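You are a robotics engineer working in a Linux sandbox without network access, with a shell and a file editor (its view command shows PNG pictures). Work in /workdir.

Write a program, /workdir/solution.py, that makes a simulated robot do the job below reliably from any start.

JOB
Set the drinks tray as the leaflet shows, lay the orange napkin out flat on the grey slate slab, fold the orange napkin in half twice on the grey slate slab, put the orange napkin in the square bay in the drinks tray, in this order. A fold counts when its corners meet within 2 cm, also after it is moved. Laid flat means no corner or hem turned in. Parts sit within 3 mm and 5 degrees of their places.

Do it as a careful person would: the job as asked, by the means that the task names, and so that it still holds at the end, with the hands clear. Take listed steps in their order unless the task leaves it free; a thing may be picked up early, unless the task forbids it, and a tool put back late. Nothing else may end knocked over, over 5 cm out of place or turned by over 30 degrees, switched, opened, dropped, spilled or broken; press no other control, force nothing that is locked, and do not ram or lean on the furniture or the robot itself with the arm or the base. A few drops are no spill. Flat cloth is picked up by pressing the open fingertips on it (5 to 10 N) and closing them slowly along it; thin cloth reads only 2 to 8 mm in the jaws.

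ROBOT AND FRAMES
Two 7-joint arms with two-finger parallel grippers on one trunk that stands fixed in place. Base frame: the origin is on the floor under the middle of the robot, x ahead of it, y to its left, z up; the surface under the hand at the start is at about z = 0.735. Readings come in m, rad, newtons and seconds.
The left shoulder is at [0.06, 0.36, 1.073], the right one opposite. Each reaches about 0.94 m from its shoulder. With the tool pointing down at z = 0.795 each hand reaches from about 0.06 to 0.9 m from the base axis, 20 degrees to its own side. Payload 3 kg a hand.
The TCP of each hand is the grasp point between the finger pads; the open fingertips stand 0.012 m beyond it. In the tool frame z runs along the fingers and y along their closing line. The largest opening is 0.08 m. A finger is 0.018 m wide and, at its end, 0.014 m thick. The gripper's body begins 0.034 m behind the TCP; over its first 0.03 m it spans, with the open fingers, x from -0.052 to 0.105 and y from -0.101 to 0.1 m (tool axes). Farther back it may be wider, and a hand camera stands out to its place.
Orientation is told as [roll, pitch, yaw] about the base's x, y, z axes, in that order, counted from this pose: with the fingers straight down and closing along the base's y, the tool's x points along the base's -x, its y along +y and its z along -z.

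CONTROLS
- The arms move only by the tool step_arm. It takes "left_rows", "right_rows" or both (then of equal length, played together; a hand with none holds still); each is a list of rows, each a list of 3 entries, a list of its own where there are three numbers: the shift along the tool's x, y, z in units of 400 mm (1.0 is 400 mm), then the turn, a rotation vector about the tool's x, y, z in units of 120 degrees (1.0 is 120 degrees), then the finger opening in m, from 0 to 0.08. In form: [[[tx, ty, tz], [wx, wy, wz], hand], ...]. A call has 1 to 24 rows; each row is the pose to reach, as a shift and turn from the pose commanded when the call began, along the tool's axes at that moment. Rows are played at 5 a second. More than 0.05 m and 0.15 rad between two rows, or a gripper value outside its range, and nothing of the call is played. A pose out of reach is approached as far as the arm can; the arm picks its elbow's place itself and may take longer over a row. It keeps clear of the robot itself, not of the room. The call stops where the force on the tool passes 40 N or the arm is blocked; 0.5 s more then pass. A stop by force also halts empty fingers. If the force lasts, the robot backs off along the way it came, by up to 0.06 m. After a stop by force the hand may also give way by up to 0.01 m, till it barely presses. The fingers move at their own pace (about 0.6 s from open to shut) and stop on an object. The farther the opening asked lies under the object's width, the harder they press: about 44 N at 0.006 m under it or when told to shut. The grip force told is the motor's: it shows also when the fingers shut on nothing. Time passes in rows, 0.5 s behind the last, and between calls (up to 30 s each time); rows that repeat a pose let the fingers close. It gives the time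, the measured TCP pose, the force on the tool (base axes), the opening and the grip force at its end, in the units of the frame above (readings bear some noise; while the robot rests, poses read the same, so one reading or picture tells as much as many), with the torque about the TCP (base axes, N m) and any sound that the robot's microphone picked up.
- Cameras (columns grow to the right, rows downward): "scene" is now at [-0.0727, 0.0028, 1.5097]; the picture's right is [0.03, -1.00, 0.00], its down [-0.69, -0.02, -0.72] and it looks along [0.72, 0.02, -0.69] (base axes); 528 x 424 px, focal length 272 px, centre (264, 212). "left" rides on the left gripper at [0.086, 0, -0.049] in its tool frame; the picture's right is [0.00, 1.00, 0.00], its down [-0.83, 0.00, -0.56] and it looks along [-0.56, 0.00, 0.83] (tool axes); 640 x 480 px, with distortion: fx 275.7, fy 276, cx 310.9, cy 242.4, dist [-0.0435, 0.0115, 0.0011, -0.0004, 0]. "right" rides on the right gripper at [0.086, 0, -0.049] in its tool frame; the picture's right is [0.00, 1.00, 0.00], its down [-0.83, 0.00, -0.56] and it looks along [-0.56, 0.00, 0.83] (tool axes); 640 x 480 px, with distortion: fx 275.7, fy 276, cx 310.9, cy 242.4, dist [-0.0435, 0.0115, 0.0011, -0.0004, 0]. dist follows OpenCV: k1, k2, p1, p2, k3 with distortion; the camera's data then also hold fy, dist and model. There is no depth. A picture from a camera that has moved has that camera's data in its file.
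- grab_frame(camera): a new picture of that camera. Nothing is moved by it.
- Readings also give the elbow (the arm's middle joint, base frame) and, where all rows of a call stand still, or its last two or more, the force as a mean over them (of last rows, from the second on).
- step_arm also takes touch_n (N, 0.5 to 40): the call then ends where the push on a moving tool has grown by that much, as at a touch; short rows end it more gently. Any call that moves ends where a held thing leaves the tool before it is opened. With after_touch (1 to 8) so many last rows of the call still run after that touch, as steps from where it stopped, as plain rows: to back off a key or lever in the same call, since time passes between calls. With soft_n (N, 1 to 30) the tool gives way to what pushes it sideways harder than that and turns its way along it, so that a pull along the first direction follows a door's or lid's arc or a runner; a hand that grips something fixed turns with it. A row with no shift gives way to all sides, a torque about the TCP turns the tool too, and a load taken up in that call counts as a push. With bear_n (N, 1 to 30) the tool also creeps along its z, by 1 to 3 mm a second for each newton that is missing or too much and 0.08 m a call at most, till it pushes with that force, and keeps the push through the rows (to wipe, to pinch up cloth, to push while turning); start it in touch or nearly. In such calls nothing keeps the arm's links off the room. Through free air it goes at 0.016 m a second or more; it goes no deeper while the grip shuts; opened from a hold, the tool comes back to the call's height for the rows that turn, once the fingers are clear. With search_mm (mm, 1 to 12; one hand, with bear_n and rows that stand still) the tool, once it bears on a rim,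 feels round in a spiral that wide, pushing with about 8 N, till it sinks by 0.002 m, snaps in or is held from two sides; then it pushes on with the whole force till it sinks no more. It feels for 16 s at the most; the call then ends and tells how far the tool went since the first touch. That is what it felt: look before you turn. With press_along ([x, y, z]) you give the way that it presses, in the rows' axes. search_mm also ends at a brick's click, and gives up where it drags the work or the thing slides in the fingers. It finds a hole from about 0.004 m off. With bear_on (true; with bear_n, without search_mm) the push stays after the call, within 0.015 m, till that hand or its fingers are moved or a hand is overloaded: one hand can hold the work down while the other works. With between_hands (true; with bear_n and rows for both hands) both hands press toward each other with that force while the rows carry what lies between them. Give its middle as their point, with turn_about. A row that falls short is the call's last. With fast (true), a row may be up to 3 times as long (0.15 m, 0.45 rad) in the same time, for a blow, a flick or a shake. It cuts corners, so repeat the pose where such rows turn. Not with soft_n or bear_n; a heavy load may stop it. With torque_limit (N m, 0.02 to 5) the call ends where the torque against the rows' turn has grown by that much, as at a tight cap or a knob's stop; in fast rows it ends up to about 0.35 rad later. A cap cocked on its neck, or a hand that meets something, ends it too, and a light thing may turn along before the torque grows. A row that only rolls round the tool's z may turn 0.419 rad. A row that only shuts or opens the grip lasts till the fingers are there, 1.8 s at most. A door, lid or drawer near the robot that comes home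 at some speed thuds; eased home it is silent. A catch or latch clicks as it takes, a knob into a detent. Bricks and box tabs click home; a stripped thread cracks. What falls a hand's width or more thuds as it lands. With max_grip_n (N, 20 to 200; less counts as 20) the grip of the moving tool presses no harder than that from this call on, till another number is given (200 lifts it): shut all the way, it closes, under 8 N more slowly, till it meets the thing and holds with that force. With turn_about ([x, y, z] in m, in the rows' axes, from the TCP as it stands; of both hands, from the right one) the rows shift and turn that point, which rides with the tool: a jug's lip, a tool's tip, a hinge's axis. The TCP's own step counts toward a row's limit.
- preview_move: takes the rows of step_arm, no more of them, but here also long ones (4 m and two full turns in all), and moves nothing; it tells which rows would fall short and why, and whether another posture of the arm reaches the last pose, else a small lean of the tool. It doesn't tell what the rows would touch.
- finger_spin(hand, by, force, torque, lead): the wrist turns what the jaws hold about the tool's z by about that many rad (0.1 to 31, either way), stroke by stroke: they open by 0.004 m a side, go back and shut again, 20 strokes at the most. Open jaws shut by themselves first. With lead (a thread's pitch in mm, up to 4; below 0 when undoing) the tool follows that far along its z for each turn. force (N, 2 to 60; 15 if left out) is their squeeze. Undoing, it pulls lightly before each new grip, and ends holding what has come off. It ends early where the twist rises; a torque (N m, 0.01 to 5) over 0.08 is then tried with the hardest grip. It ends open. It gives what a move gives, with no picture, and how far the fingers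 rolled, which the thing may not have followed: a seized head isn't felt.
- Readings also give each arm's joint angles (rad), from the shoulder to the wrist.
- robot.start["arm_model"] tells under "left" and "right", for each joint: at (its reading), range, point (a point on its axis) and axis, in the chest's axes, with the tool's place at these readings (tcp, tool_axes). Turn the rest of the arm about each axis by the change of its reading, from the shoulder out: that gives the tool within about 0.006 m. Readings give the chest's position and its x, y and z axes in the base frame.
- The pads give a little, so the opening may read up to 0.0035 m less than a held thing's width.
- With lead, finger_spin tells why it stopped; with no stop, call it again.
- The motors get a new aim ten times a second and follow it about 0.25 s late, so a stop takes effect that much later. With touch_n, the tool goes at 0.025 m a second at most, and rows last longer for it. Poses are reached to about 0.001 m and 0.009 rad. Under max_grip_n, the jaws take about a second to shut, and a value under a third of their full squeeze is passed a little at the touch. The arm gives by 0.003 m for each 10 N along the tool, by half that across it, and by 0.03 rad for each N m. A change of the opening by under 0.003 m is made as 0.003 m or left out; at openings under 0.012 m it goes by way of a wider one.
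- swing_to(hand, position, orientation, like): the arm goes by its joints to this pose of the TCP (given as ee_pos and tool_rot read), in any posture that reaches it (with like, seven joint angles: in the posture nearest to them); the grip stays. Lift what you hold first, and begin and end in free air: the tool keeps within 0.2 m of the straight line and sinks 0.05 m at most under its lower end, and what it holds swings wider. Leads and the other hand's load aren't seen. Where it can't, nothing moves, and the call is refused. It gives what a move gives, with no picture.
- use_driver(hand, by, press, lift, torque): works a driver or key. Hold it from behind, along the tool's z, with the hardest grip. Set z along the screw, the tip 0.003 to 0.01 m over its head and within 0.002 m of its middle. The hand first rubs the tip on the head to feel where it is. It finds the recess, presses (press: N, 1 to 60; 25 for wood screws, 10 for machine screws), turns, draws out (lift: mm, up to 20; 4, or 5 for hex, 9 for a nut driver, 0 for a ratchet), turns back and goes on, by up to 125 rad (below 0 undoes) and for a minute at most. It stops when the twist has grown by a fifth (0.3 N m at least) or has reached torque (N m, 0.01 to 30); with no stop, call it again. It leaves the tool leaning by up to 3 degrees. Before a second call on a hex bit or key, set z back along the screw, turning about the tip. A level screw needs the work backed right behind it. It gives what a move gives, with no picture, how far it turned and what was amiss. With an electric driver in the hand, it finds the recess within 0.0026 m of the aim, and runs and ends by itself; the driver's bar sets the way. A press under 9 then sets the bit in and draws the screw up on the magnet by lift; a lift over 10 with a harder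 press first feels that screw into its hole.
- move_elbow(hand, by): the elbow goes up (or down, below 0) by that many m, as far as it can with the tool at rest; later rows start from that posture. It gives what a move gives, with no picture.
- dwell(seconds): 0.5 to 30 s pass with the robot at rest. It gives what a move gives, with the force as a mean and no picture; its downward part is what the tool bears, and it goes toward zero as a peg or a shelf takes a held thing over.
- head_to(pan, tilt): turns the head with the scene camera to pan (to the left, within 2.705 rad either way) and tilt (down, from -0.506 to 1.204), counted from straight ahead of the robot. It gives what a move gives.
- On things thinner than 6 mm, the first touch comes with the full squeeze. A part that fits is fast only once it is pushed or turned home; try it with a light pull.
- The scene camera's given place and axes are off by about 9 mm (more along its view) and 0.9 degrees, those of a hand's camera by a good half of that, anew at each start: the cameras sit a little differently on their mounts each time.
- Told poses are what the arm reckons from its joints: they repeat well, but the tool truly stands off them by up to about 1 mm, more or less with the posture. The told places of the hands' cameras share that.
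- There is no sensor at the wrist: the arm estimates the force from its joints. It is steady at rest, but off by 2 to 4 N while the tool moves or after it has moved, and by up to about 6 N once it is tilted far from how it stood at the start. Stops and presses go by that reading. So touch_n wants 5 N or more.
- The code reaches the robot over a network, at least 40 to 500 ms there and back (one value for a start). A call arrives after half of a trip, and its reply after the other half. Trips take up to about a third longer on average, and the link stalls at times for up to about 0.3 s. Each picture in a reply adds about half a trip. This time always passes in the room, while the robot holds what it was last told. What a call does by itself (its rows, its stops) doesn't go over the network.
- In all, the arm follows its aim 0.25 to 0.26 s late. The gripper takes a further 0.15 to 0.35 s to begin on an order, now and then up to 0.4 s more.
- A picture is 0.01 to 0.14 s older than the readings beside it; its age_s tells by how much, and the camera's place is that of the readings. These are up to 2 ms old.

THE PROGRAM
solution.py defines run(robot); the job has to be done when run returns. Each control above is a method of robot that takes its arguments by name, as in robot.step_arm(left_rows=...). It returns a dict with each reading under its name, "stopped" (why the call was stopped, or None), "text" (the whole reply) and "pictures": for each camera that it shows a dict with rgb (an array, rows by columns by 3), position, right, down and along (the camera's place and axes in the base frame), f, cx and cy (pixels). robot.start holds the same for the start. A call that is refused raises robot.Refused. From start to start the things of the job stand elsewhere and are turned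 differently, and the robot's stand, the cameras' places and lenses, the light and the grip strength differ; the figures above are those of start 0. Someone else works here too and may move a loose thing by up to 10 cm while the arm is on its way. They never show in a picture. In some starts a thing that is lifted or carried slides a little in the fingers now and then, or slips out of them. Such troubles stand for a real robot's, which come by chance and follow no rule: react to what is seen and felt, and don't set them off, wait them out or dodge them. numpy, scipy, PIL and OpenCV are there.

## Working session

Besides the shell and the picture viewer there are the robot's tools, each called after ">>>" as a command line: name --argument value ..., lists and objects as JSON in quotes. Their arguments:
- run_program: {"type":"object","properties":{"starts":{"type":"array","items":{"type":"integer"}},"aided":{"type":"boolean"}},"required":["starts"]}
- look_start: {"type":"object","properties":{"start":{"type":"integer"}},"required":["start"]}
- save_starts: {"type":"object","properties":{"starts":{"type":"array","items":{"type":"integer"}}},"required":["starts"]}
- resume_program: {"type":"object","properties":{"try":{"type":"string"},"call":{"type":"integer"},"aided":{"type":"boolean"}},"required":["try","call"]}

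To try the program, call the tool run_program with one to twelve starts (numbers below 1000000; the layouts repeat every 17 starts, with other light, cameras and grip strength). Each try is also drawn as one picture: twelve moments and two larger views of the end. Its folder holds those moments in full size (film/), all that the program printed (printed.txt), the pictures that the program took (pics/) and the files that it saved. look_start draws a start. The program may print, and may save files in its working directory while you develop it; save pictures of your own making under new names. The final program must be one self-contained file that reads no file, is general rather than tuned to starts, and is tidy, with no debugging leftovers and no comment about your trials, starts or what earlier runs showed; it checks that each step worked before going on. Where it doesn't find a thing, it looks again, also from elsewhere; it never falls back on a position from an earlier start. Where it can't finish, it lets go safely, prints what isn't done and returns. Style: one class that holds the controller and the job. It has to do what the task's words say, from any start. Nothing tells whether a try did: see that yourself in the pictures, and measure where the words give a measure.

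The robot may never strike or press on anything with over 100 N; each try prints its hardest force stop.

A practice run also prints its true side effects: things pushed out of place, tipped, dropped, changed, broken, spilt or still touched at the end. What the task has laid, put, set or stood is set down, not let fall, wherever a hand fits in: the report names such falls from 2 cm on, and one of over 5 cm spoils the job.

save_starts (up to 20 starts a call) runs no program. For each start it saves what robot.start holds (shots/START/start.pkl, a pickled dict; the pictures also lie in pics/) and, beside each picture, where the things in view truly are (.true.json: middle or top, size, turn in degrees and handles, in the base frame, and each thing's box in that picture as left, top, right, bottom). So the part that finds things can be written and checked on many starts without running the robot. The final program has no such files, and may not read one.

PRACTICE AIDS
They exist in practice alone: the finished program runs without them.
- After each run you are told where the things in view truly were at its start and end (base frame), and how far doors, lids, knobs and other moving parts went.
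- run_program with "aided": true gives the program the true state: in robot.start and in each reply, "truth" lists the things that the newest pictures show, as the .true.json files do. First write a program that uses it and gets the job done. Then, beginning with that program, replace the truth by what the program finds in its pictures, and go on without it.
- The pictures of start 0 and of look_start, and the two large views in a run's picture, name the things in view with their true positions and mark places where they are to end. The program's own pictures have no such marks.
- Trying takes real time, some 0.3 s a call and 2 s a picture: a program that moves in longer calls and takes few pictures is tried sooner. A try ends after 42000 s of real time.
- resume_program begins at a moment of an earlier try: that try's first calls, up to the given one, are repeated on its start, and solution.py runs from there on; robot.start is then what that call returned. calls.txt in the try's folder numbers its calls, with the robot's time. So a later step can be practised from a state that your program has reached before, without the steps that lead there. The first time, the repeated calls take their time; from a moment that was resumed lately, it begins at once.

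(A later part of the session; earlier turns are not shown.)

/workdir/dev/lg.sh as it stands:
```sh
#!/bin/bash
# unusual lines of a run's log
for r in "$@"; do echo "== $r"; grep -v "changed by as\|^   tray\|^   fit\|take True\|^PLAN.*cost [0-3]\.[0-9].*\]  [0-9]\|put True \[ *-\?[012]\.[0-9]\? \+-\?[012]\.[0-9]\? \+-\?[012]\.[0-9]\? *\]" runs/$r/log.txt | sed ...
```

```bash
cd /workdir; W=190 dev/lg.sh 049_start142 049_start150 | head -70; grep -n -B6 -A3 "left the tool" runs/049_start142/log.txt runs/049_start150/log.txt | cut -c1-230 | head -50
```

```text
== 049_start142
SWING right True [ 0.38 -0.56  1.03] True [-0.58 -0.48  0.03  2.66  0.01  0.95 -0.79] [ 0.  1. -0.] None
SURVEY 72.6 [0.7834 0.0272 1.4584] pot(0.66,-0.31)0.88 lid(0.57,-0.29)0.67 gla(0.60,0.16)0.73 gla(0.57,-0.04)0.72 gla(0.59,-0.19)0.70 gla(0.61,-0.13)0.70 gla(0.61,0.06)0.66 gla(0.54,0.06)0.6
  !right [ 0.  -0.1 -6.2] 136.2 177.5 [0.7424, 0.0689, 0.8885] [-0.007, 0.229, 2.754] [1.0, -0.6, 8.1] 0.0288 38.4  []
PLAN pot right cost 1.0 [ 0. 60. 68.] [ 0.6573 -0.3078  0.735 ] [ 0.72   -0.1124  0.744 ] RELAY [0. 0. 1.] 139.3
SLID 34 pot [-0.4212  0.      0.9027] [-0.7  0.2  0.5]
PLAN lid right cost 1.1 [-2. 45. 45.] [ 0.5725 -0.2861  0.735 ] [ 0.73   -0.0342  0.744 ] RELAY [0. 0. 1.] 197.8
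SLID 48 glass [ 3.0017  0.     -3.868 ] [2.7 1.7 4.4]
  !left [1.8 1.6 0.1] 298.0 368.2 [0.8557, 0.1217, 0.7928] [0.004, 0.405, -2.612] [0.5, -0.4, 1.3] 0.0351 38.8 row 3 (left hand): it sank and bears again, or is held from []
SLID 50 glass [ 1.3758 -0.      0.1216] [2.1 1.7 4.9]
  !left [1.1 1.2 0. ] 311.4 389.8 [0.8546, 0.1215, 0.7928] [0.008, 0.394, -2.594] [-1.2, -1.8, 1.4] 0.0351 38.9 row 3 (left hand): it sank and bears again, or is held from []
SLID 52 glass [ 1.7092  0.     -0.161 ] [2.  2.1 5.6]
  !left [1.6 0.8 0. ] 324.0 409.8 [0.8544, 0.1214, 0.7924] [0.007, 0.372, -2.621] [0.2, -1.9, 0.3] 0.0351 39.6 row 3 (left hand): it sank and bears again, or is held from []
 put False [-0.3 -0.1 -0.9] 324.0 410.7 [0.8544, 0.1214, 0.7924] [0.007, 0.372, -2.621] [0.2, -1.9, 0.3] 0.0351 39.6 row 3 (left hand): it sank and bears again, or is held from []
SLID 54 glass [-0.8899 -0.      6.2738] [-1.3 -0.8 -0.9]
SURVEY 389.5 [0.7835 0.0272 1.4586] dec(0.74,0.07)0.00 sto(0.74,0.07)0.00 pot(0.84,0.06)0.00 lid(0.84,0.06)0.00 gla(0.60,0.16)0.72 gla(0.57,-0.04)0.71 gla(0.61,-0.13)0.67 gla(0.59,-0.19)0.66
  !left [-164.5 -112.    45. ] 559.3 677.8 [0.5741, 0.0816, 0.8692] [0.005, -0.002, -1.257] [-0.2, 0.1, 0.4] 0.0 29.8 row 6 (left hand): the held thing left the tool; the comman []
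 put False [ 6.3 55.6  1.1] 560.3 678.7 [0.5741, 0.082, 0.869] [0.007, -0.002, -1.256] [0.3, -0.8, 0.2] 0.0 29.7  []
SWING left True [0.38 0.56 1.03] True [-0.59 -0.48  0.03  2.67  0.01  0.95 -0.8 ] [-1.  0. -0.] None
SWING right True [ 0.38 -0.56  1.03] True [-0.58 -0.48  0.02  2.66  0.02  0.95 -0.8 ] [ 0.  0. -0.] None
TUMBLED 107 glass [0.895  0.1872 0.753 ] [-0.5485 -0.2928  0.7832] q 0.52 v 0.53 [ 16.2   7.8 -11.1] tilt 38 0 3
SURVEY 642.7 [0.7831 0.0272 1.4594] dec(0.74,0.07)0.00 sto(0.74,0.07)0.00 pot(0.84,0.06)0.00 lid(0.84,0.06)0.00 gla(0.86,0.13)0.00 gla(0.86,0.18)0.00 gla(0.79,0.13)0.00 gla(0.80,0.19)0.00 gl
PLAN glass left cost 4.4 [ -25. -150.   53.] [0.898  0.1958 0.7377] [0.7376 0.1954 0.744 ]  642.7
 take False 661.6 781.9 [0.8707, 0.1812, 0.8231] [0.023, 0.235, -2.616] [0.8, 0.3, 1.2] 0.0528 0.0  []
SWING left True [0.38 0.56 1.03] True [-0.59 -0.48  0.03  2.66  0.02  0.96 -0.8 ] [-1. -0.  0.] None
SWING right True [ 0.38 -0.56  1.03] True [-0.59 -0.48  0.03  2.66  0.02  0.95 -0.8 ] [ 0.  0. -0.] None
TUMBLED 122 glass [0.892  0.1962 0.753 ] [-0.7856 -0.3101 -0.5354] q 0.42 v 0.54 [ 14.2   7.8 -17.6] tilt 122 0 3
TUMBLED 125 glass [0.877  0.1512 0.753 ] [-0.1071 -0.9926 -0.0571] q 0.36 v 0.44 [ 17.6 -18.4 -19.9] tilt 93 0 3
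TUMBLED 128 glass [0.814  0.2172 0.753 ] [-0.9977  0.0587  0.0349] q 0.49 v 0.11 [ -0.1  24.8 -15.4] tilt 88 0 3
SURVEY 773.5 [0.7834 0.0272 1.4591] dec(0.74,0.07)0.00 sto(0.74,0.07)0.00 pot(0.84,0.06)0.00 lid(0.84,0.06)0.00 gla(0.86,0.13)0.00 gla(0.87,0.18)0.00 gla(0.80,0.13)0.00 gla(0.80,0.19)0.00 gl
SWING right True [ 0.38 -0.56  1.03] True [-0.59 -0.48  0.03  2.66  0.02  0.96 -0.8 ] [-0.  0.  0.] None
TUMBLED 142 glass [0.895  0.1872 0.753 ] [-0.526  -0.3124  0.791 ] q 0.50 v 0.53 [15.7  9.  -9. ] tilt 38 0 3
TUMBLED 145 glass [0.814  0.2172 0.753 ] [-0.9956  0.089  -0.0304] q 0.45 v 0.16 [ -0.1  23.9 -13.2] tilt 92 0 3
SURVEY 865.6 [0.7832 0.0272 1.4594] dec(0.74,0.07)0.00 sto(0.74,0.07)0.00 pot(0.84,0.06)0.00 lid(0.84,0.06)0.00 gla(0.86,0.13)0.00 gla(0.86,0.18)0.00 gla(0.79,0.13)0.00 gla(0.80,0.19)0.00 gl
SWING left True [0.38 0.56 1.03] True [-0.59 -0.48  0.03  2.66  0.01  0.96 -0.79] [ 1. -0.  0.] None
SWING right True [ 0.38 -0.56  1.03] True [-0.59 -0.48  0.03  2.66  0.02  0.95 -0.8 ] [-0.  0. -0.] None
TUMBLED 159 glass [0.892  0.1962 0.753 ] [-0.7182  0.0198  0.6955] q 0.46 v 0.40 [ 14.2  13.8 -18.2] tilt 46 0 3
TUMBLED 162 glass [0.877  0.1512 0.753 ] [-0.3787 -0.649   0.6598] q 0.36 v 0.40 [ 23.3 -22.8 -23.9] tilt 49 0 3
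TUMBLED 165 glass [0.814  0.2172 0.753 ] [-0.9979  0.0185  0.0625] q 0.42 v 0.13 [  0.5  24.5 -14.3] tilt 86 0 3
SURVEY 980.4 [0.7833 0.0272 1.4594] dec(0.74,0.07)0.00 sto(0.74,0.07)0.00 pot(0.84,0.06)0.00 lid(0.84,0.06)0.00 gla(0.86,0.13)0.00 gla(0.86,0.18)0.00 gla(0.80,0.13)0.00 gla(0.80,0.19)0.00 gl
SWING right True [ 0.38 -0.56  1.03] True [-0.59 -0.48  0.03  2.66  0.01  0.95 -0.8 ] [-0. -0. -1.] None
TUMBLED 179 glass [0.892 0.196 0.753] [-0.8072 -0.2831 -0.518 ] q 0.42 v 0.54 [ 14.8   7.  -18.8] tilt 121 0 3
TUMBLED 182 glass [0.877 0.151 0.753] [-0.0767 -0.9562 -0.2826] q 0.38 v 0.43 [ 17.9 -18.9 -22.1] tilt 106 0 4
TUMBLED 185 glass [0.814 0.217 0.753] [-0.9958  0.0895 -0.018 ] q 0.46 v 0.15 [ -0.3  24.2 -13.6] tilt 91 0 3
SURVEY 1089.2 [0.7832 0.027  1.459 ] dec(0.74,0.07)0.00 sto(0.74,0.07)0.00 pot(0.84,0.06)0.00 lid(0.84,0.06)0.00 gla(0.86,0.13)0.00 gla(0.86,0.18)0.00 gla(0.80,0.13)0.00 gla(0.80,0.19)0.00 g
SWING left True [0.38 0.56 1.03] True [-0.6  -0.48  0.04  2.67  0.02  0.95 -0.8 ] [ 1. -0. -0.] None
SWING right True [ 0.38 -0.56  1.03] True [-0.59 -0.48  0.03  2.67  0.02  0.95 -0.79] [0. 0. 0.] None
TUMBLED 199 glass [0.892  0.1961 0.753 ] [-0.8063 -0.2943 -0.5131] q 0.42 v 0.54 [ 14.2   7.5 -19.2] tilt 121 0 3
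TUMBLED 202 glass [0.877  0.1511 0.764 ] [-0.3664  0.769   0.5238] q 0.40 v 0.55 [  7.  -18.1  -6.6] tilt 58 0 3
TUMBLED 205 glass [0.814  0.2171 0.753 ] [-0.9956  0.0932 -0.0122] q 0.45 v 0.15 [  0.3  24.2 -13.6] tilt 91 0 4
SURVEY 1203.1 [0.7832 0.0271 1.4592] dec(0.74,0.07)0.00 sto(0.74,0.07)0.00 pot(0.84,0.06)0.00 lid(0.84,0.06)0.00 gla(0.86,0.13)0.00 gla(0.86,0.18)0.00 gla(0.80,0.13)0.00 gla(0.80,0.19)0.00 g
SWING right True [ 0.38 -0.56  1.03] True [-0.59 -0.48  0.03  2.67  0.01  0.95 -0.79] [0. 0. 0.] None
TUMBLED 219 glass [0.895  0.1871 0.753 ] [0.0929 0.9921 0.0842] q 0.53 v 0.51 [ 19.6   3.3 -17.7] tilt 85 0 3
SURVEY 1279.9 [0.7832 0.0271 1.4595] dec(0.74,0.07)0.00 sto(0.74,0.07)0.00 pot(0.84,0.06)0.00 lid(0.84,0.06)0.00 gla(0.86,0.13)0.00 gla(0.86,0.18)0.00 gla(0.79,0.13)0.00 gla(0.80,0.19)0.00 g
PLAN glass left cost inf [-140. -180. -180.] [0.884  0.1564 0.75  ] [0.7376 0.1952 0.744 ]  1279.9
Not done: set the drinks tray, lay the napkin out flat, fold the napkin twice, put the napkin in the bay (the hands cannot get at the glass)
END
== 049_start150
SWING right True [ 0.38 -0.56  1.03] True [-0.59 -0.48  0.03  2.66  0.02  0.96 -0.8 ] [ 0.  0. -0.] None
SURVEY 70.6 [ 0.7919 -0.0681 -1.4978] pot(0.65,-0.33)0.58 lid(0.57,-0.29)0.57 gla(0.60,0.10)0.73 gla(0.64,-0.00)0.72 gla(0.56,-0.09)0.69 gla(0.63,-0.09)0.67 gla(0.54,0.01)0.62 gla(0.58,-0.18
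  !right [ 0.6  1.  -4.6] 130.6 175.5 [0.8427, -0.0992, 0.8879] [0.004, 0.222, 3.124] [-1.5, -1.5, 8.7] 0.028 24.8  []
SLID 25 stopper [-2.2546 -0.     -1.4901] [-0.1  0.1  0.5]
SLID 35 lid [ 1.3091  0.     -0.3752] [-0.7  0.3  0.1]
SLID 40 glass [ 0.7931 -0.     -1.9447] [0.2 0.9 1.9]
  !right [-260.6  188.4   50.5] 248.2 323.5 [0.5383, 0.0132, 0.8754] [0.002, -0.182, 1.052] [-0.1, 0.4, 0.4] 0.0 17.6 row 4 (right hand): the held thing left the tool; the comma []
 put False [-65.4  -5.5   1.1] 249.1 324.4 [0.5384, 0.0133, 0.8755] [0.002, -0.182, 1.052] [-0.3, 0.2, 1.0] 0.0 16.9  []
SWING left True [0.38 0.56 1.03] True [-0.59 -0.48  0.03  2.66  0.02  0.95 -0.8 ] [ 0. -1. -0.] None
TUMBLED 63 glass [ 0.886  -0.1932  0.753 ] [0.9948 0.0698 0.0739] q 0.48 v 0.32 [  9.8  26.9 -32.1] tilt 86 0 3
TUMBLED 66 glass [ 0.883  -0.2532  0.753 ] [ 0.8174 -0.079   0.5706] q 0.45 v 0.32 [ 25.5 -13.9 -30.3] tilt 55 0 3
TUMBLED 69 glass [ 0.643  -0.1242  0.764 ] [-0.0888  0.6575 -0.7482] q 0.37 v 0.54 [  2.8 -18.8   3.9] tilt 138 0 8
runs/049_start142/log.txt-211-   fit 90 glass [-0.6  0.2  0. ] [0. 0. 0.] q 0.78 err [-0.6  0.2  1.1]
runs/049_start142/log.txt-212-PLAN glass left cost 1.1 [  0. -75. -60.] [0.5353 0.0581 0.735 ] [0.7383 0.1936 0.744 ]  542.0
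runs/049_start142/log.txt-213-   fit 91 glass [ 0.6 -1.2  0. ] [0. 0. 0.] q 0.79 err [-0.2 -1.2  0.1]
runs/049_start142/log.txt-214-   fit 92 glass [ 0.1 -1.2  0. ] [0. 0. 0.] q 0.80 err [-0.1 -2.3  0.1]
runs/049_start142/log.txt-215-   fit 93 glass [ 0.2 -0.7  0. ] [0. 0. 0.] q 0.81 err [-0.1 -2.3  0.1]
runs/049_start142/log.txt-216- take True 557.4 675.8 [0.5361, 0.0561, 0.7822] [0.005, -0.003, -1.311] [1.2, 0.3, 1.3] 0.0378 38.6  []
runs/049_start142/log.txt:217:  !left [-164.5 -112.    45. ] 559.3 677.8 [0.5741, 0.0816, 0.8692] [0.005, -0.002, -1.257] [-0.2, 0.1, 0.4] 0.0 29.8 stopped in row 6 (left hand): the held thing left the tool; the comman []
runs/049_start142/log.txt-218- put False [ 6.3 55.6  1.1] 560.3 678.7 [0.5741, 0.082, 0.869] [0.007, -0.002, -1.256] [0.3, -0.8, 0.2] 0.0 29.7  []
runs/049_start142/log.txt-219-   tray 98 [-0.1 -0.   0.8] [0.88 0.9  0.8  0.85 0.88]
runs/049_start142/log.txt-220-   tray 98 [ 3.3 -4.6  1. ] [0.82 0.81 0.79 0.77 0.8 ]
--
runs/049_start150/log.txt-96-   fit 46 glass [ 0.6 -0.9  0. ] [0. 0. 0.] q 0.85 err [-0.1 -0.9  1.1]
runs/049_start150/log.txt-97-PLAN glass right cost 1.6 [-10.  60.  60.] [0.538 0.013 0.735] [ 0.7996 -0.1745  0.744 ]  231.2
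runs/049_start150/log.txt-98-   fit 47 glass [-0.3 -0.3  0. ] [0. 0. 0.] q 0.72 err [-0.3 -0.4  0.1]
runs/049_start150/log.txt-99-   fit 48 glass [1.4 1.4 0. ] [0. 0. 0.] q 0.66 err [1.1 1.  0.1]
runs/049_start150/log.txt-100-   fit 49 glass [1.4 0.6 0. ] [0. 0. 0.] q 0.55 err [0.8 1.6 0.1]
runs/049_start150/log.txt-101- take True 246.7 322.0 [0.5386, 0.0121, 0.7829] [0.004, -0.18, 1.052] [0.5, -0.8, 0.7] 0.035 24.8  []
runs/049_start150/log.txt:102:  !right [-260.6  188.4   50.5] 248.2 323.5 [0.5383, 0.0132, 0.8754] [0.002, -0.182, 1.052] [-0.1, 0.4, 0.4] 0.0 17.6 stopped in row 4 (right hand): the held thing left the tool; the comma []
runs/049_start150/log.txt-103- put False [-65.4  -5.5   1.1] 249.1 324.4 [0.5384, 0.0133, 0.8755] [0.002, -0.182, 1.052] [-0.3, 0.2, 1.0] 0.0 16.9  []
runs/049_start150/log.txt-104-   tray 54 [1.3 0.5 6.8] [0.91 0.92 0.93 0.92 0.87]
runs/049_start150/log.txt-105-   tray 54 [ 5.7 -2.3  6.8] [0.9  0.87 0.86 0.89 0.88]
```

```bash
cd /workdir; for r in runs/0*; do if [ -f $r/log.txt ]; then awk -v r=$r '/^INIT/{exit} /left the tool/{print r, substr($0,1,200)}' $r/log.txt; fi; done | head -70
```

```text
runs/008_start14   !right [ -70.2 -171.     0.5] 171.3 168.8 [0.6759, -0.2796, 0.8228] [0.002, -0.042, 0.785] [0.2, -0.1, 0.3] 0.0 21.1 stopped in row 5 (right hand): the held thing left the tool; the comma []
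runs/008_start14  put False [ 91.4 222.6   9.1] 171.3 168.8 [0.6759, -0.2796, 0.8228] [0.002, -0.042, 0.785] [0.2, -0.1, 0.3] 0.0 21.1 stopped in row 5 (right hand): the held thing left the tool; the comma []
runs/008_start2   !right [-142.6 -293.9   44.9] 161.9 156.4 [0.6765, -0.3802, 0.8678] [0.003, 0.122, 2.908] [-0.3, 0.0, -0.6] 0.0 26.7 stopped in row 6 (right hand): the held thing left the tool; the comma []
runs/008_start2  put False [139.9 332.6   9.1] 161.9 156.4 [0.6765, -0.3802, 0.8678] [0.003, 0.122, 2.908] [-0.3, 0.0, -0.6] 0.0 26.7 stopped in row 6 (right hand): the held thing left the tool; the comma []
runs/008_start2   !right [-251.4 -323.2   44.7] 274.7 252.8 [0.5681, -0.4098, 0.8878] [0.004, 0.135, 2.743] [0.4, 0.2, -0.2] 0.0071 0.0 stopped in row 6 (right hand): the held thing left the tool; the comma []
runs/008_start2  put False [275.3 315.4  50.8] 274.7 252.8 [0.5681, -0.4098, 0.8878] [0.004, 0.135, 2.743] [0.4, 0.2, -0.2] 0.0071 0.0 stopped in row 6 (right hand): the held thing left the tool; the comma []
runs/008_start7   !right [ -29.7 -307.    14.4] 88.0 82.5 [0.8087, -0.408, 0.904] [0.004, 0.178, 2.901] [-0.7, -1.0, 1.1] 0.0 28.7 stopped in row 4 (right hand): the held thing left the tool; the comma []
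runs/008_start7  put False [-60.8 327.1  45. ] 88.0 82.5 [0.8087, -0.408, 0.904] [0.004, 0.178, 2.901] [-0.7, -1.0, 1.1] 0.0 28.7 stopped in row 4 (right hand): the held thing left the tool; the comma []
runs/019_start6   !left [-118.2 -169.    40. ] 254.5 281.0 [0.7204, -0.1128, 0.884] [-0.004, 0.311, 2.749] [2.4, -2.5, -1.2] 0.0 26.7 stopped in row 4 (left hand): the held thing left the tool; the comman []
runs/019_start6  put False [118.  166.2  43.8] 254.5 281.0 [0.7204, -0.1128, 0.884] [-0.004, 0.311, 2.749] [2.4, -2.5, -1.2] 0.0 26.7 stopped in row 4 (left hand): the held thing left the tool; the comman []
runs/020_start15   !right [-12.7 -43.5   0.6] 165.8 158.2 [0.7197, -0.1775, 0.8229] [-0.007, -0.038, 0.911] [-2.0, -1.6, 0.9] 0.0 24.4 stopped in row 8 (right hand): the held thing left the tool; the comma []
runs/020_start15  put False [ 67.5 140.2  -0.9] 165.8 158.2 [0.7197, -0.1775, 0.8229] [-0.007, -0.038, 0.911] [-2.0, -1.6, 0.9] 0.0 24.4 stopped in row 8 (right hand): the held thing left the tool; the comma []
runs/020_start23   !left [-270.8 -314.3   57.4] 363.4 362.3 [0.5855, -0.1926, 0.8835] [0.004, 0.307, -2.36] [0.0, -2.4, 1.0] 0.0198 0.1 stopped in row 4 (left hand): the held thing left the tool; the comman []
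runs/020_start29   !right [ -53.8 -291.9   29.8] 163.8 170.4 [0.6509, -0.4602, 0.8529] [0.002, -0.045, 0.911] [-0.1, 1.9, -1.1] 0.033 0.2 stopped in row 4 (right hand): the held thing left the tool; the comma []
runs/020_start29   !right [-76.6  71.2  59.2] 592.5 629.8 [0.6758, -0.2234, 0.8836] [0.009, 0.045, 2.059] [-0.6, 0.8, 0.2] 0.0 31.4 stopped in row 10 (right hand): the held thing left the tool; the comm []
runs/020_start29  put False [ -1.6 -56.2   1.1] 592.5 629.8 [0.6758, -0.2234, 0.8836] [0.009, 0.045, 2.059] [-0.6, 0.8, 0.2] 0.0 31.4 stopped in row 10 (right hand): the held thing left the tool; the comm []
runs/020_start36   !right [-164.3 -339.7   44.9] 167.7 160.3 [0.6522, -0.4245, 0.8683] [-0.002, 0.131, 2.096] [0.7, 1.1, -1.0] 0.0 28.7 stopped in row 4 (right hand): the held thing left the tool; the comma []
runs/020_start36  put False [168.8 357.4   9.1] 167.7 160.3 [0.6522, -0.4245, 0.8683] [-0.002, 0.131, 2.096] [0.7, 1.1, -1.0] 0.0 28.7 stopped in row 4 (right hand): the held thing left the tool; the comma []
runs/035_start51   !left [-329.4 -105.3   79.3] 275.9 279.0 [0.5338, -0.0294, 0.9056] [0.003, 0.302, 3.014] [0.0, 1.2, -1.4] 0.0 16.8 stopped in row 5 (left hand): the held thing left the tool; the comman []
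runs/035_start51   !left [-209.4 -153.3   64.1] 490.4 501.7 [0.6004, -0.0103, 0.8879] [0.002, -0.036, -0.663] [-0.1, 0.2, -1.1] 0.0 0.0 stopped in row 4 (left hand): the held thing left the tool; the comman []
runs/035_start53   !right [-166.4 -338.8   45.2] 164.4 147.4 [0.6515, -0.425, 0.8681] [-0.005, 0.131, 2.089] [1.2, -1.2, -1.3] 0.0012 0.1 stopped in row 4 (right hand): the held thing left the tool; the comma []
runs/035_start60   !left [-260.2  -35.7    0.2] 365.4 402.3 [0.6155, 0.1045, 0.8268] [0.002, -0.349, -1.028] [-0.3, 0.7, 0.3] 0.0 34.3 stopped in row 5 (left hand): the held thing left the tool; the comman []
runs/035_start64   !right [ -86.3 -250.6   55.9] 367.5 410.9 [0.6444, -0.2494, 0.8825] [0.002, 0.345, 2.616] [-0.7, 0.3, -0.1] 0.0007 0.0 stopped in row 4 (right hand): the held thing left the tool; the comma []
runs/037_start67   !right [-285.7 -125.     0.2] 443.5 411.0 [0.5731, -0.2902, 0.8259] [0.0, -0.255, 1.045] [1.2, 1.2, -2.3] 0.0 31.7 stopped in row 4 (right hand): the held thing left the tool; the comma []
runs/038_start90   !right [ 102.8 -445.5   44.6] 167.2 208.3 [0.6629, -0.3529, 0.8575] [-0.005, 0.0, 1.052] [-0.5, -0.8, -0.1] 0.0378 0.0 stopped in row 4 (right hand): the held thing left the tool; the comma []
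runs/041_start127   !right [-205.2  158.9   30. ] 346.3 408.3 [0.5271, 0.055, 0.8541] [0.0, 0.0, 1.838] [-0.5, -0.3, 0.9] 0.004 0.0 stopped in row 4 (right hand): the held thing left the tool; the comma []
runs/041_start128   !left [-104.9  -93.3   54.7] 186.4 197.1 [0.7499, -0.0763, 0.88] [-0.002, 0.396, -2.62] [1.4, 1.6, 0.5] 0.0177 0.0 stopped in row 4 (left hand): the held thing left the tool; the comman []
runs/043_start133   !right [ -64.  -153.2   -0.1] 164.3 179.3 [0.6811, -0.2619, 0.8222] [-0.004, -0.049, 0.782] [0.2, 0.8, 0.0] 0.031 0.0 stopped in row 5 (right hand): the held thing left the tool; the comma []
runs/043_start135   !right [-228.9  -98.7   -0.3] 383.5 393.4 [0.6295, -0.2628, 0.826] [0.003, -0.253, 1.077] [0.0, 1.9, 0.5] 0.0048 0.1 stopped in row 6 (right hand): the held thing left the tool; the comma []
runs/043_start140   !right [-69.2  -8.8  -0.6] 312.2 366.1 [0.6444, -0.2011, 0.8238] [-0.004, -0.046, 0.442] [-1.6, -0.9, 0.1] 0.0 27.3 stopped in row 4 (right hand): the held thing left the tool; the comma []
runs/049_start142   !left [-164.5 -112.    45. ] 559.3 677.8 [0.5741, 0.0816, 0.8692] [0.005, -0.002, -1.257] [-0.2, 0.1, 0.4] 0.0 29.8 stopped in row 6 (left hand): the held thing left the tool; the comman []
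runs/049_start147   !right [-309.5  -41.4   29.6] 191.7 241.7 [0.5341, -0.2174, 0.8551] [-0.004, -0.171, 0.785] [1.1, 0.5, -0.4] 0.0093 0.0 stopped in row 4 (right hand): the held thing left the tool; the comma []
runs/049_start147   !right [-1.7 -0.2  0.5] 298.8 362.8 [0.8375, -0.2321, 0.825] [0.002, -0.044, 0.918] [-0.5, 0.6, -1.5] 0.0 28.8 stopped in row 10 (right hand): the held thing left the tool; the comm []
runs/049_start150   !right [-260.6  188.4   50.5] 248.2 323.5 [0.5383, 0.0132, 0.8754] [0.002, -0.182, 1.052] [-0.1, 0.4, 0.4] 0.0 17.6 stopped in row 4 (right hand): the held thing left the tool; the comma []
```

```bash
cd /workdir; grep -n -i "thud\|sound\|crack\|shatter" runs/049_start142/*.txt runs/049_start150/*.txt | cut -c1-300 | head; sed -n 1,60p dev/xlib.py | cut -c1-220; ls runs/049_start150/film
```

```text
import pickle, time, builtins
def print(*a):
    with open('log.txt','a') as f: builtins.print(*a,file=f)
np.set_printoptions(precision=4,suppress=True,linewidth=200)
class X(DrinksTrayJob):
    t0=time.time(); n=0
    def log(s,m,h='left'):
        print(m,s.state['time_s'],round(time.time()-s.t0,1),s.state[h+'_ee_pos'],s.state[h+'_tool_rot'],s.state[h+'_ft_force'],s.state[h+'_width'],s.state[h+'_grasp_force'],(s.state['stopped'] or '')[:70],[l for l in s.s
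    def snap(s,c,name=''):
        rep=s.robot.grab_frame(camera=c)
        s.n+=1
        pickle.dump(dict(mount=s.mount,white=s.white,tray=s.tray,parts=s.parts,held=s.held,pic=rep['pictures'][c],cam=c,truth=rep.get('truth'),st={k:v for k,v in s.state.items() if k not in('pictures',)}),open(f'{s.n:03d
        if 'truth' in rep: s.state['truth']=rep['truth']
        return rep
    def nap(s):
        return [t for t in s.state['truth'] if 'napkin' in t['name']][0]
    def corners(s): return np.array(s.nap()['own_corners'])
    def yawto(s,h,p,yaw,pitch=0,opening=None,step=0.04):
        p0,R=s.pose(h); e=Rotation.from_matrix(R@FINGERS_DOWN).as_euler('xyz')
        mid=lambda q: bearing(q-s.shoulder[h])-SIDE[h]*0.785
        p=np.array(p,float)
        y0=mid(p0)+wrap(e[2]-mid(p0)); y1=mid(p)+wrap(yaw-mid(p))
        return s.through(h,[(p0+(p-p0)*k,attitude(y0+(y1-y0)*k,e[1]+(pitch-e[1])*k,e[0]*(1-k))) for k in (1/3,2/3,1)],opening,step)
    def xpinch(s,h,xy,yaw,pitch=0,w=0.04,force=7,z0=0.765):
        s.yawto(h,at(xy,0.82),yaw,pitch,w); s.move(h,at(xy,z0))
        s.move(h,at(xy,0.735),step=0.005,touch_n=6); s.log('touch',h)
        s.fingers(h,[w,w]+list(np.arange(w-0.005,0.004,-0.005))+[0,0],bear_n=force)
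        s.fingers(h,[0]); s.log('pinch',h)
    def play(s,paths,**o):
        r=super().play(paths,**o); s.left_to_go={h:np.round((s.pose(h)[0]-p[-1][0])*1e3,1) for h,p in paths.items()}
        if r or 'search_mm' in o or 'reach' in s.state['text'] or 'other arm' in s.state['text'] or 'sound' in s.state['text']:
            for h in paths: s.log(f'  !{h} {s.left_to_go[h]}',h)
        return r
    tag=''
    def look(s,c):
        return s.view_of(c,s.snap(c,s.tag)['pictures'][c])
    NAMES={'decanter':'decanter','stopper':'glass stopper','pot':'olive pot','lid':'pot lid','glass':'liqueur glass','ring':'stopper ring'}
    def err(s,p):
        T=[t for t in s.state.get('truth') or [] if t['name'].endswith(s.NAMES[p.kind])]
        if not T: return None
        c=p.foot+p.axis*PROFILES[p.kind][-1,1]/2
        return np.round(min((c-t['centre'] for t in T),key=length)*1e3,1)
    def survey(s):
        s.tag='sv'; super().survey(); print('SURVEY',s.state['time_s'],s.tray,' '.join(f"{p.kind[:3]}({p.foot[0]:.2f},{p.foot[1]:.2f}){getattr(p,'vote',0)*getattr(p,'quality',0):.2f}" for p in s.parts))
    def plan_step(s,c,g):
        p=super().plan_step(c,g); print('PLAN',g.kind,p.hand,f'cost {p.cost:.1f}',np.round(np.degrees([p.pitch,p.take,p.put])),p.part.foot,p.goal.foot,'' if p.goal is g else f'RELAY {p.goal.axis}',s.state['time_s']); ret
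    def take(s,p):
        s.tag='t'+p.part.kind; r=super().take(p); s.log(f' take {r}',p.hand); return r
    def put(s,p):
        s.tag='p'+p.part.kind; r=super().put(p); s.log(f' put {r} {s.err(p.goal)}',p.hand); return r
    def fit_part(s,views,part,*a,**k):
        r=super().fit_part(views,part,*a,**k)
        if s.tag!='sv': print('   fit',s.n,r.kind,np.round((r.foot-part.foot)*1e3,1),np.round(np.degrees(r.axis-part.axis),1),f'q {r.quality:.2f} err',s.err(r))
        return r
    def fit_tray(s,*a,**k):
        t=s.tray; r=super().fit_tray(*a,**k); print('   tray',s.n,np.round((s.tray-t)*1e3,1),np.round(r,2)); return r
    def fit_tumbled(s,v,k,c):
        t=time.time(); r=super().fit_tumbled(v,k,c); T=[t for t in s.state.get('truth') or [] if t['name'].endswith(s.NAMES[k])]
        T=min(T,key=lambda t:length(t['centre']-c),default={})
00_0s.png
01_39s.png
02_85s.png
03_141s.png
04_213s.png
05_305s.png
06_382s.png
07_527s.png
08_732s.png
09_907s.png
10_1067s.png
11_1230s.png
```

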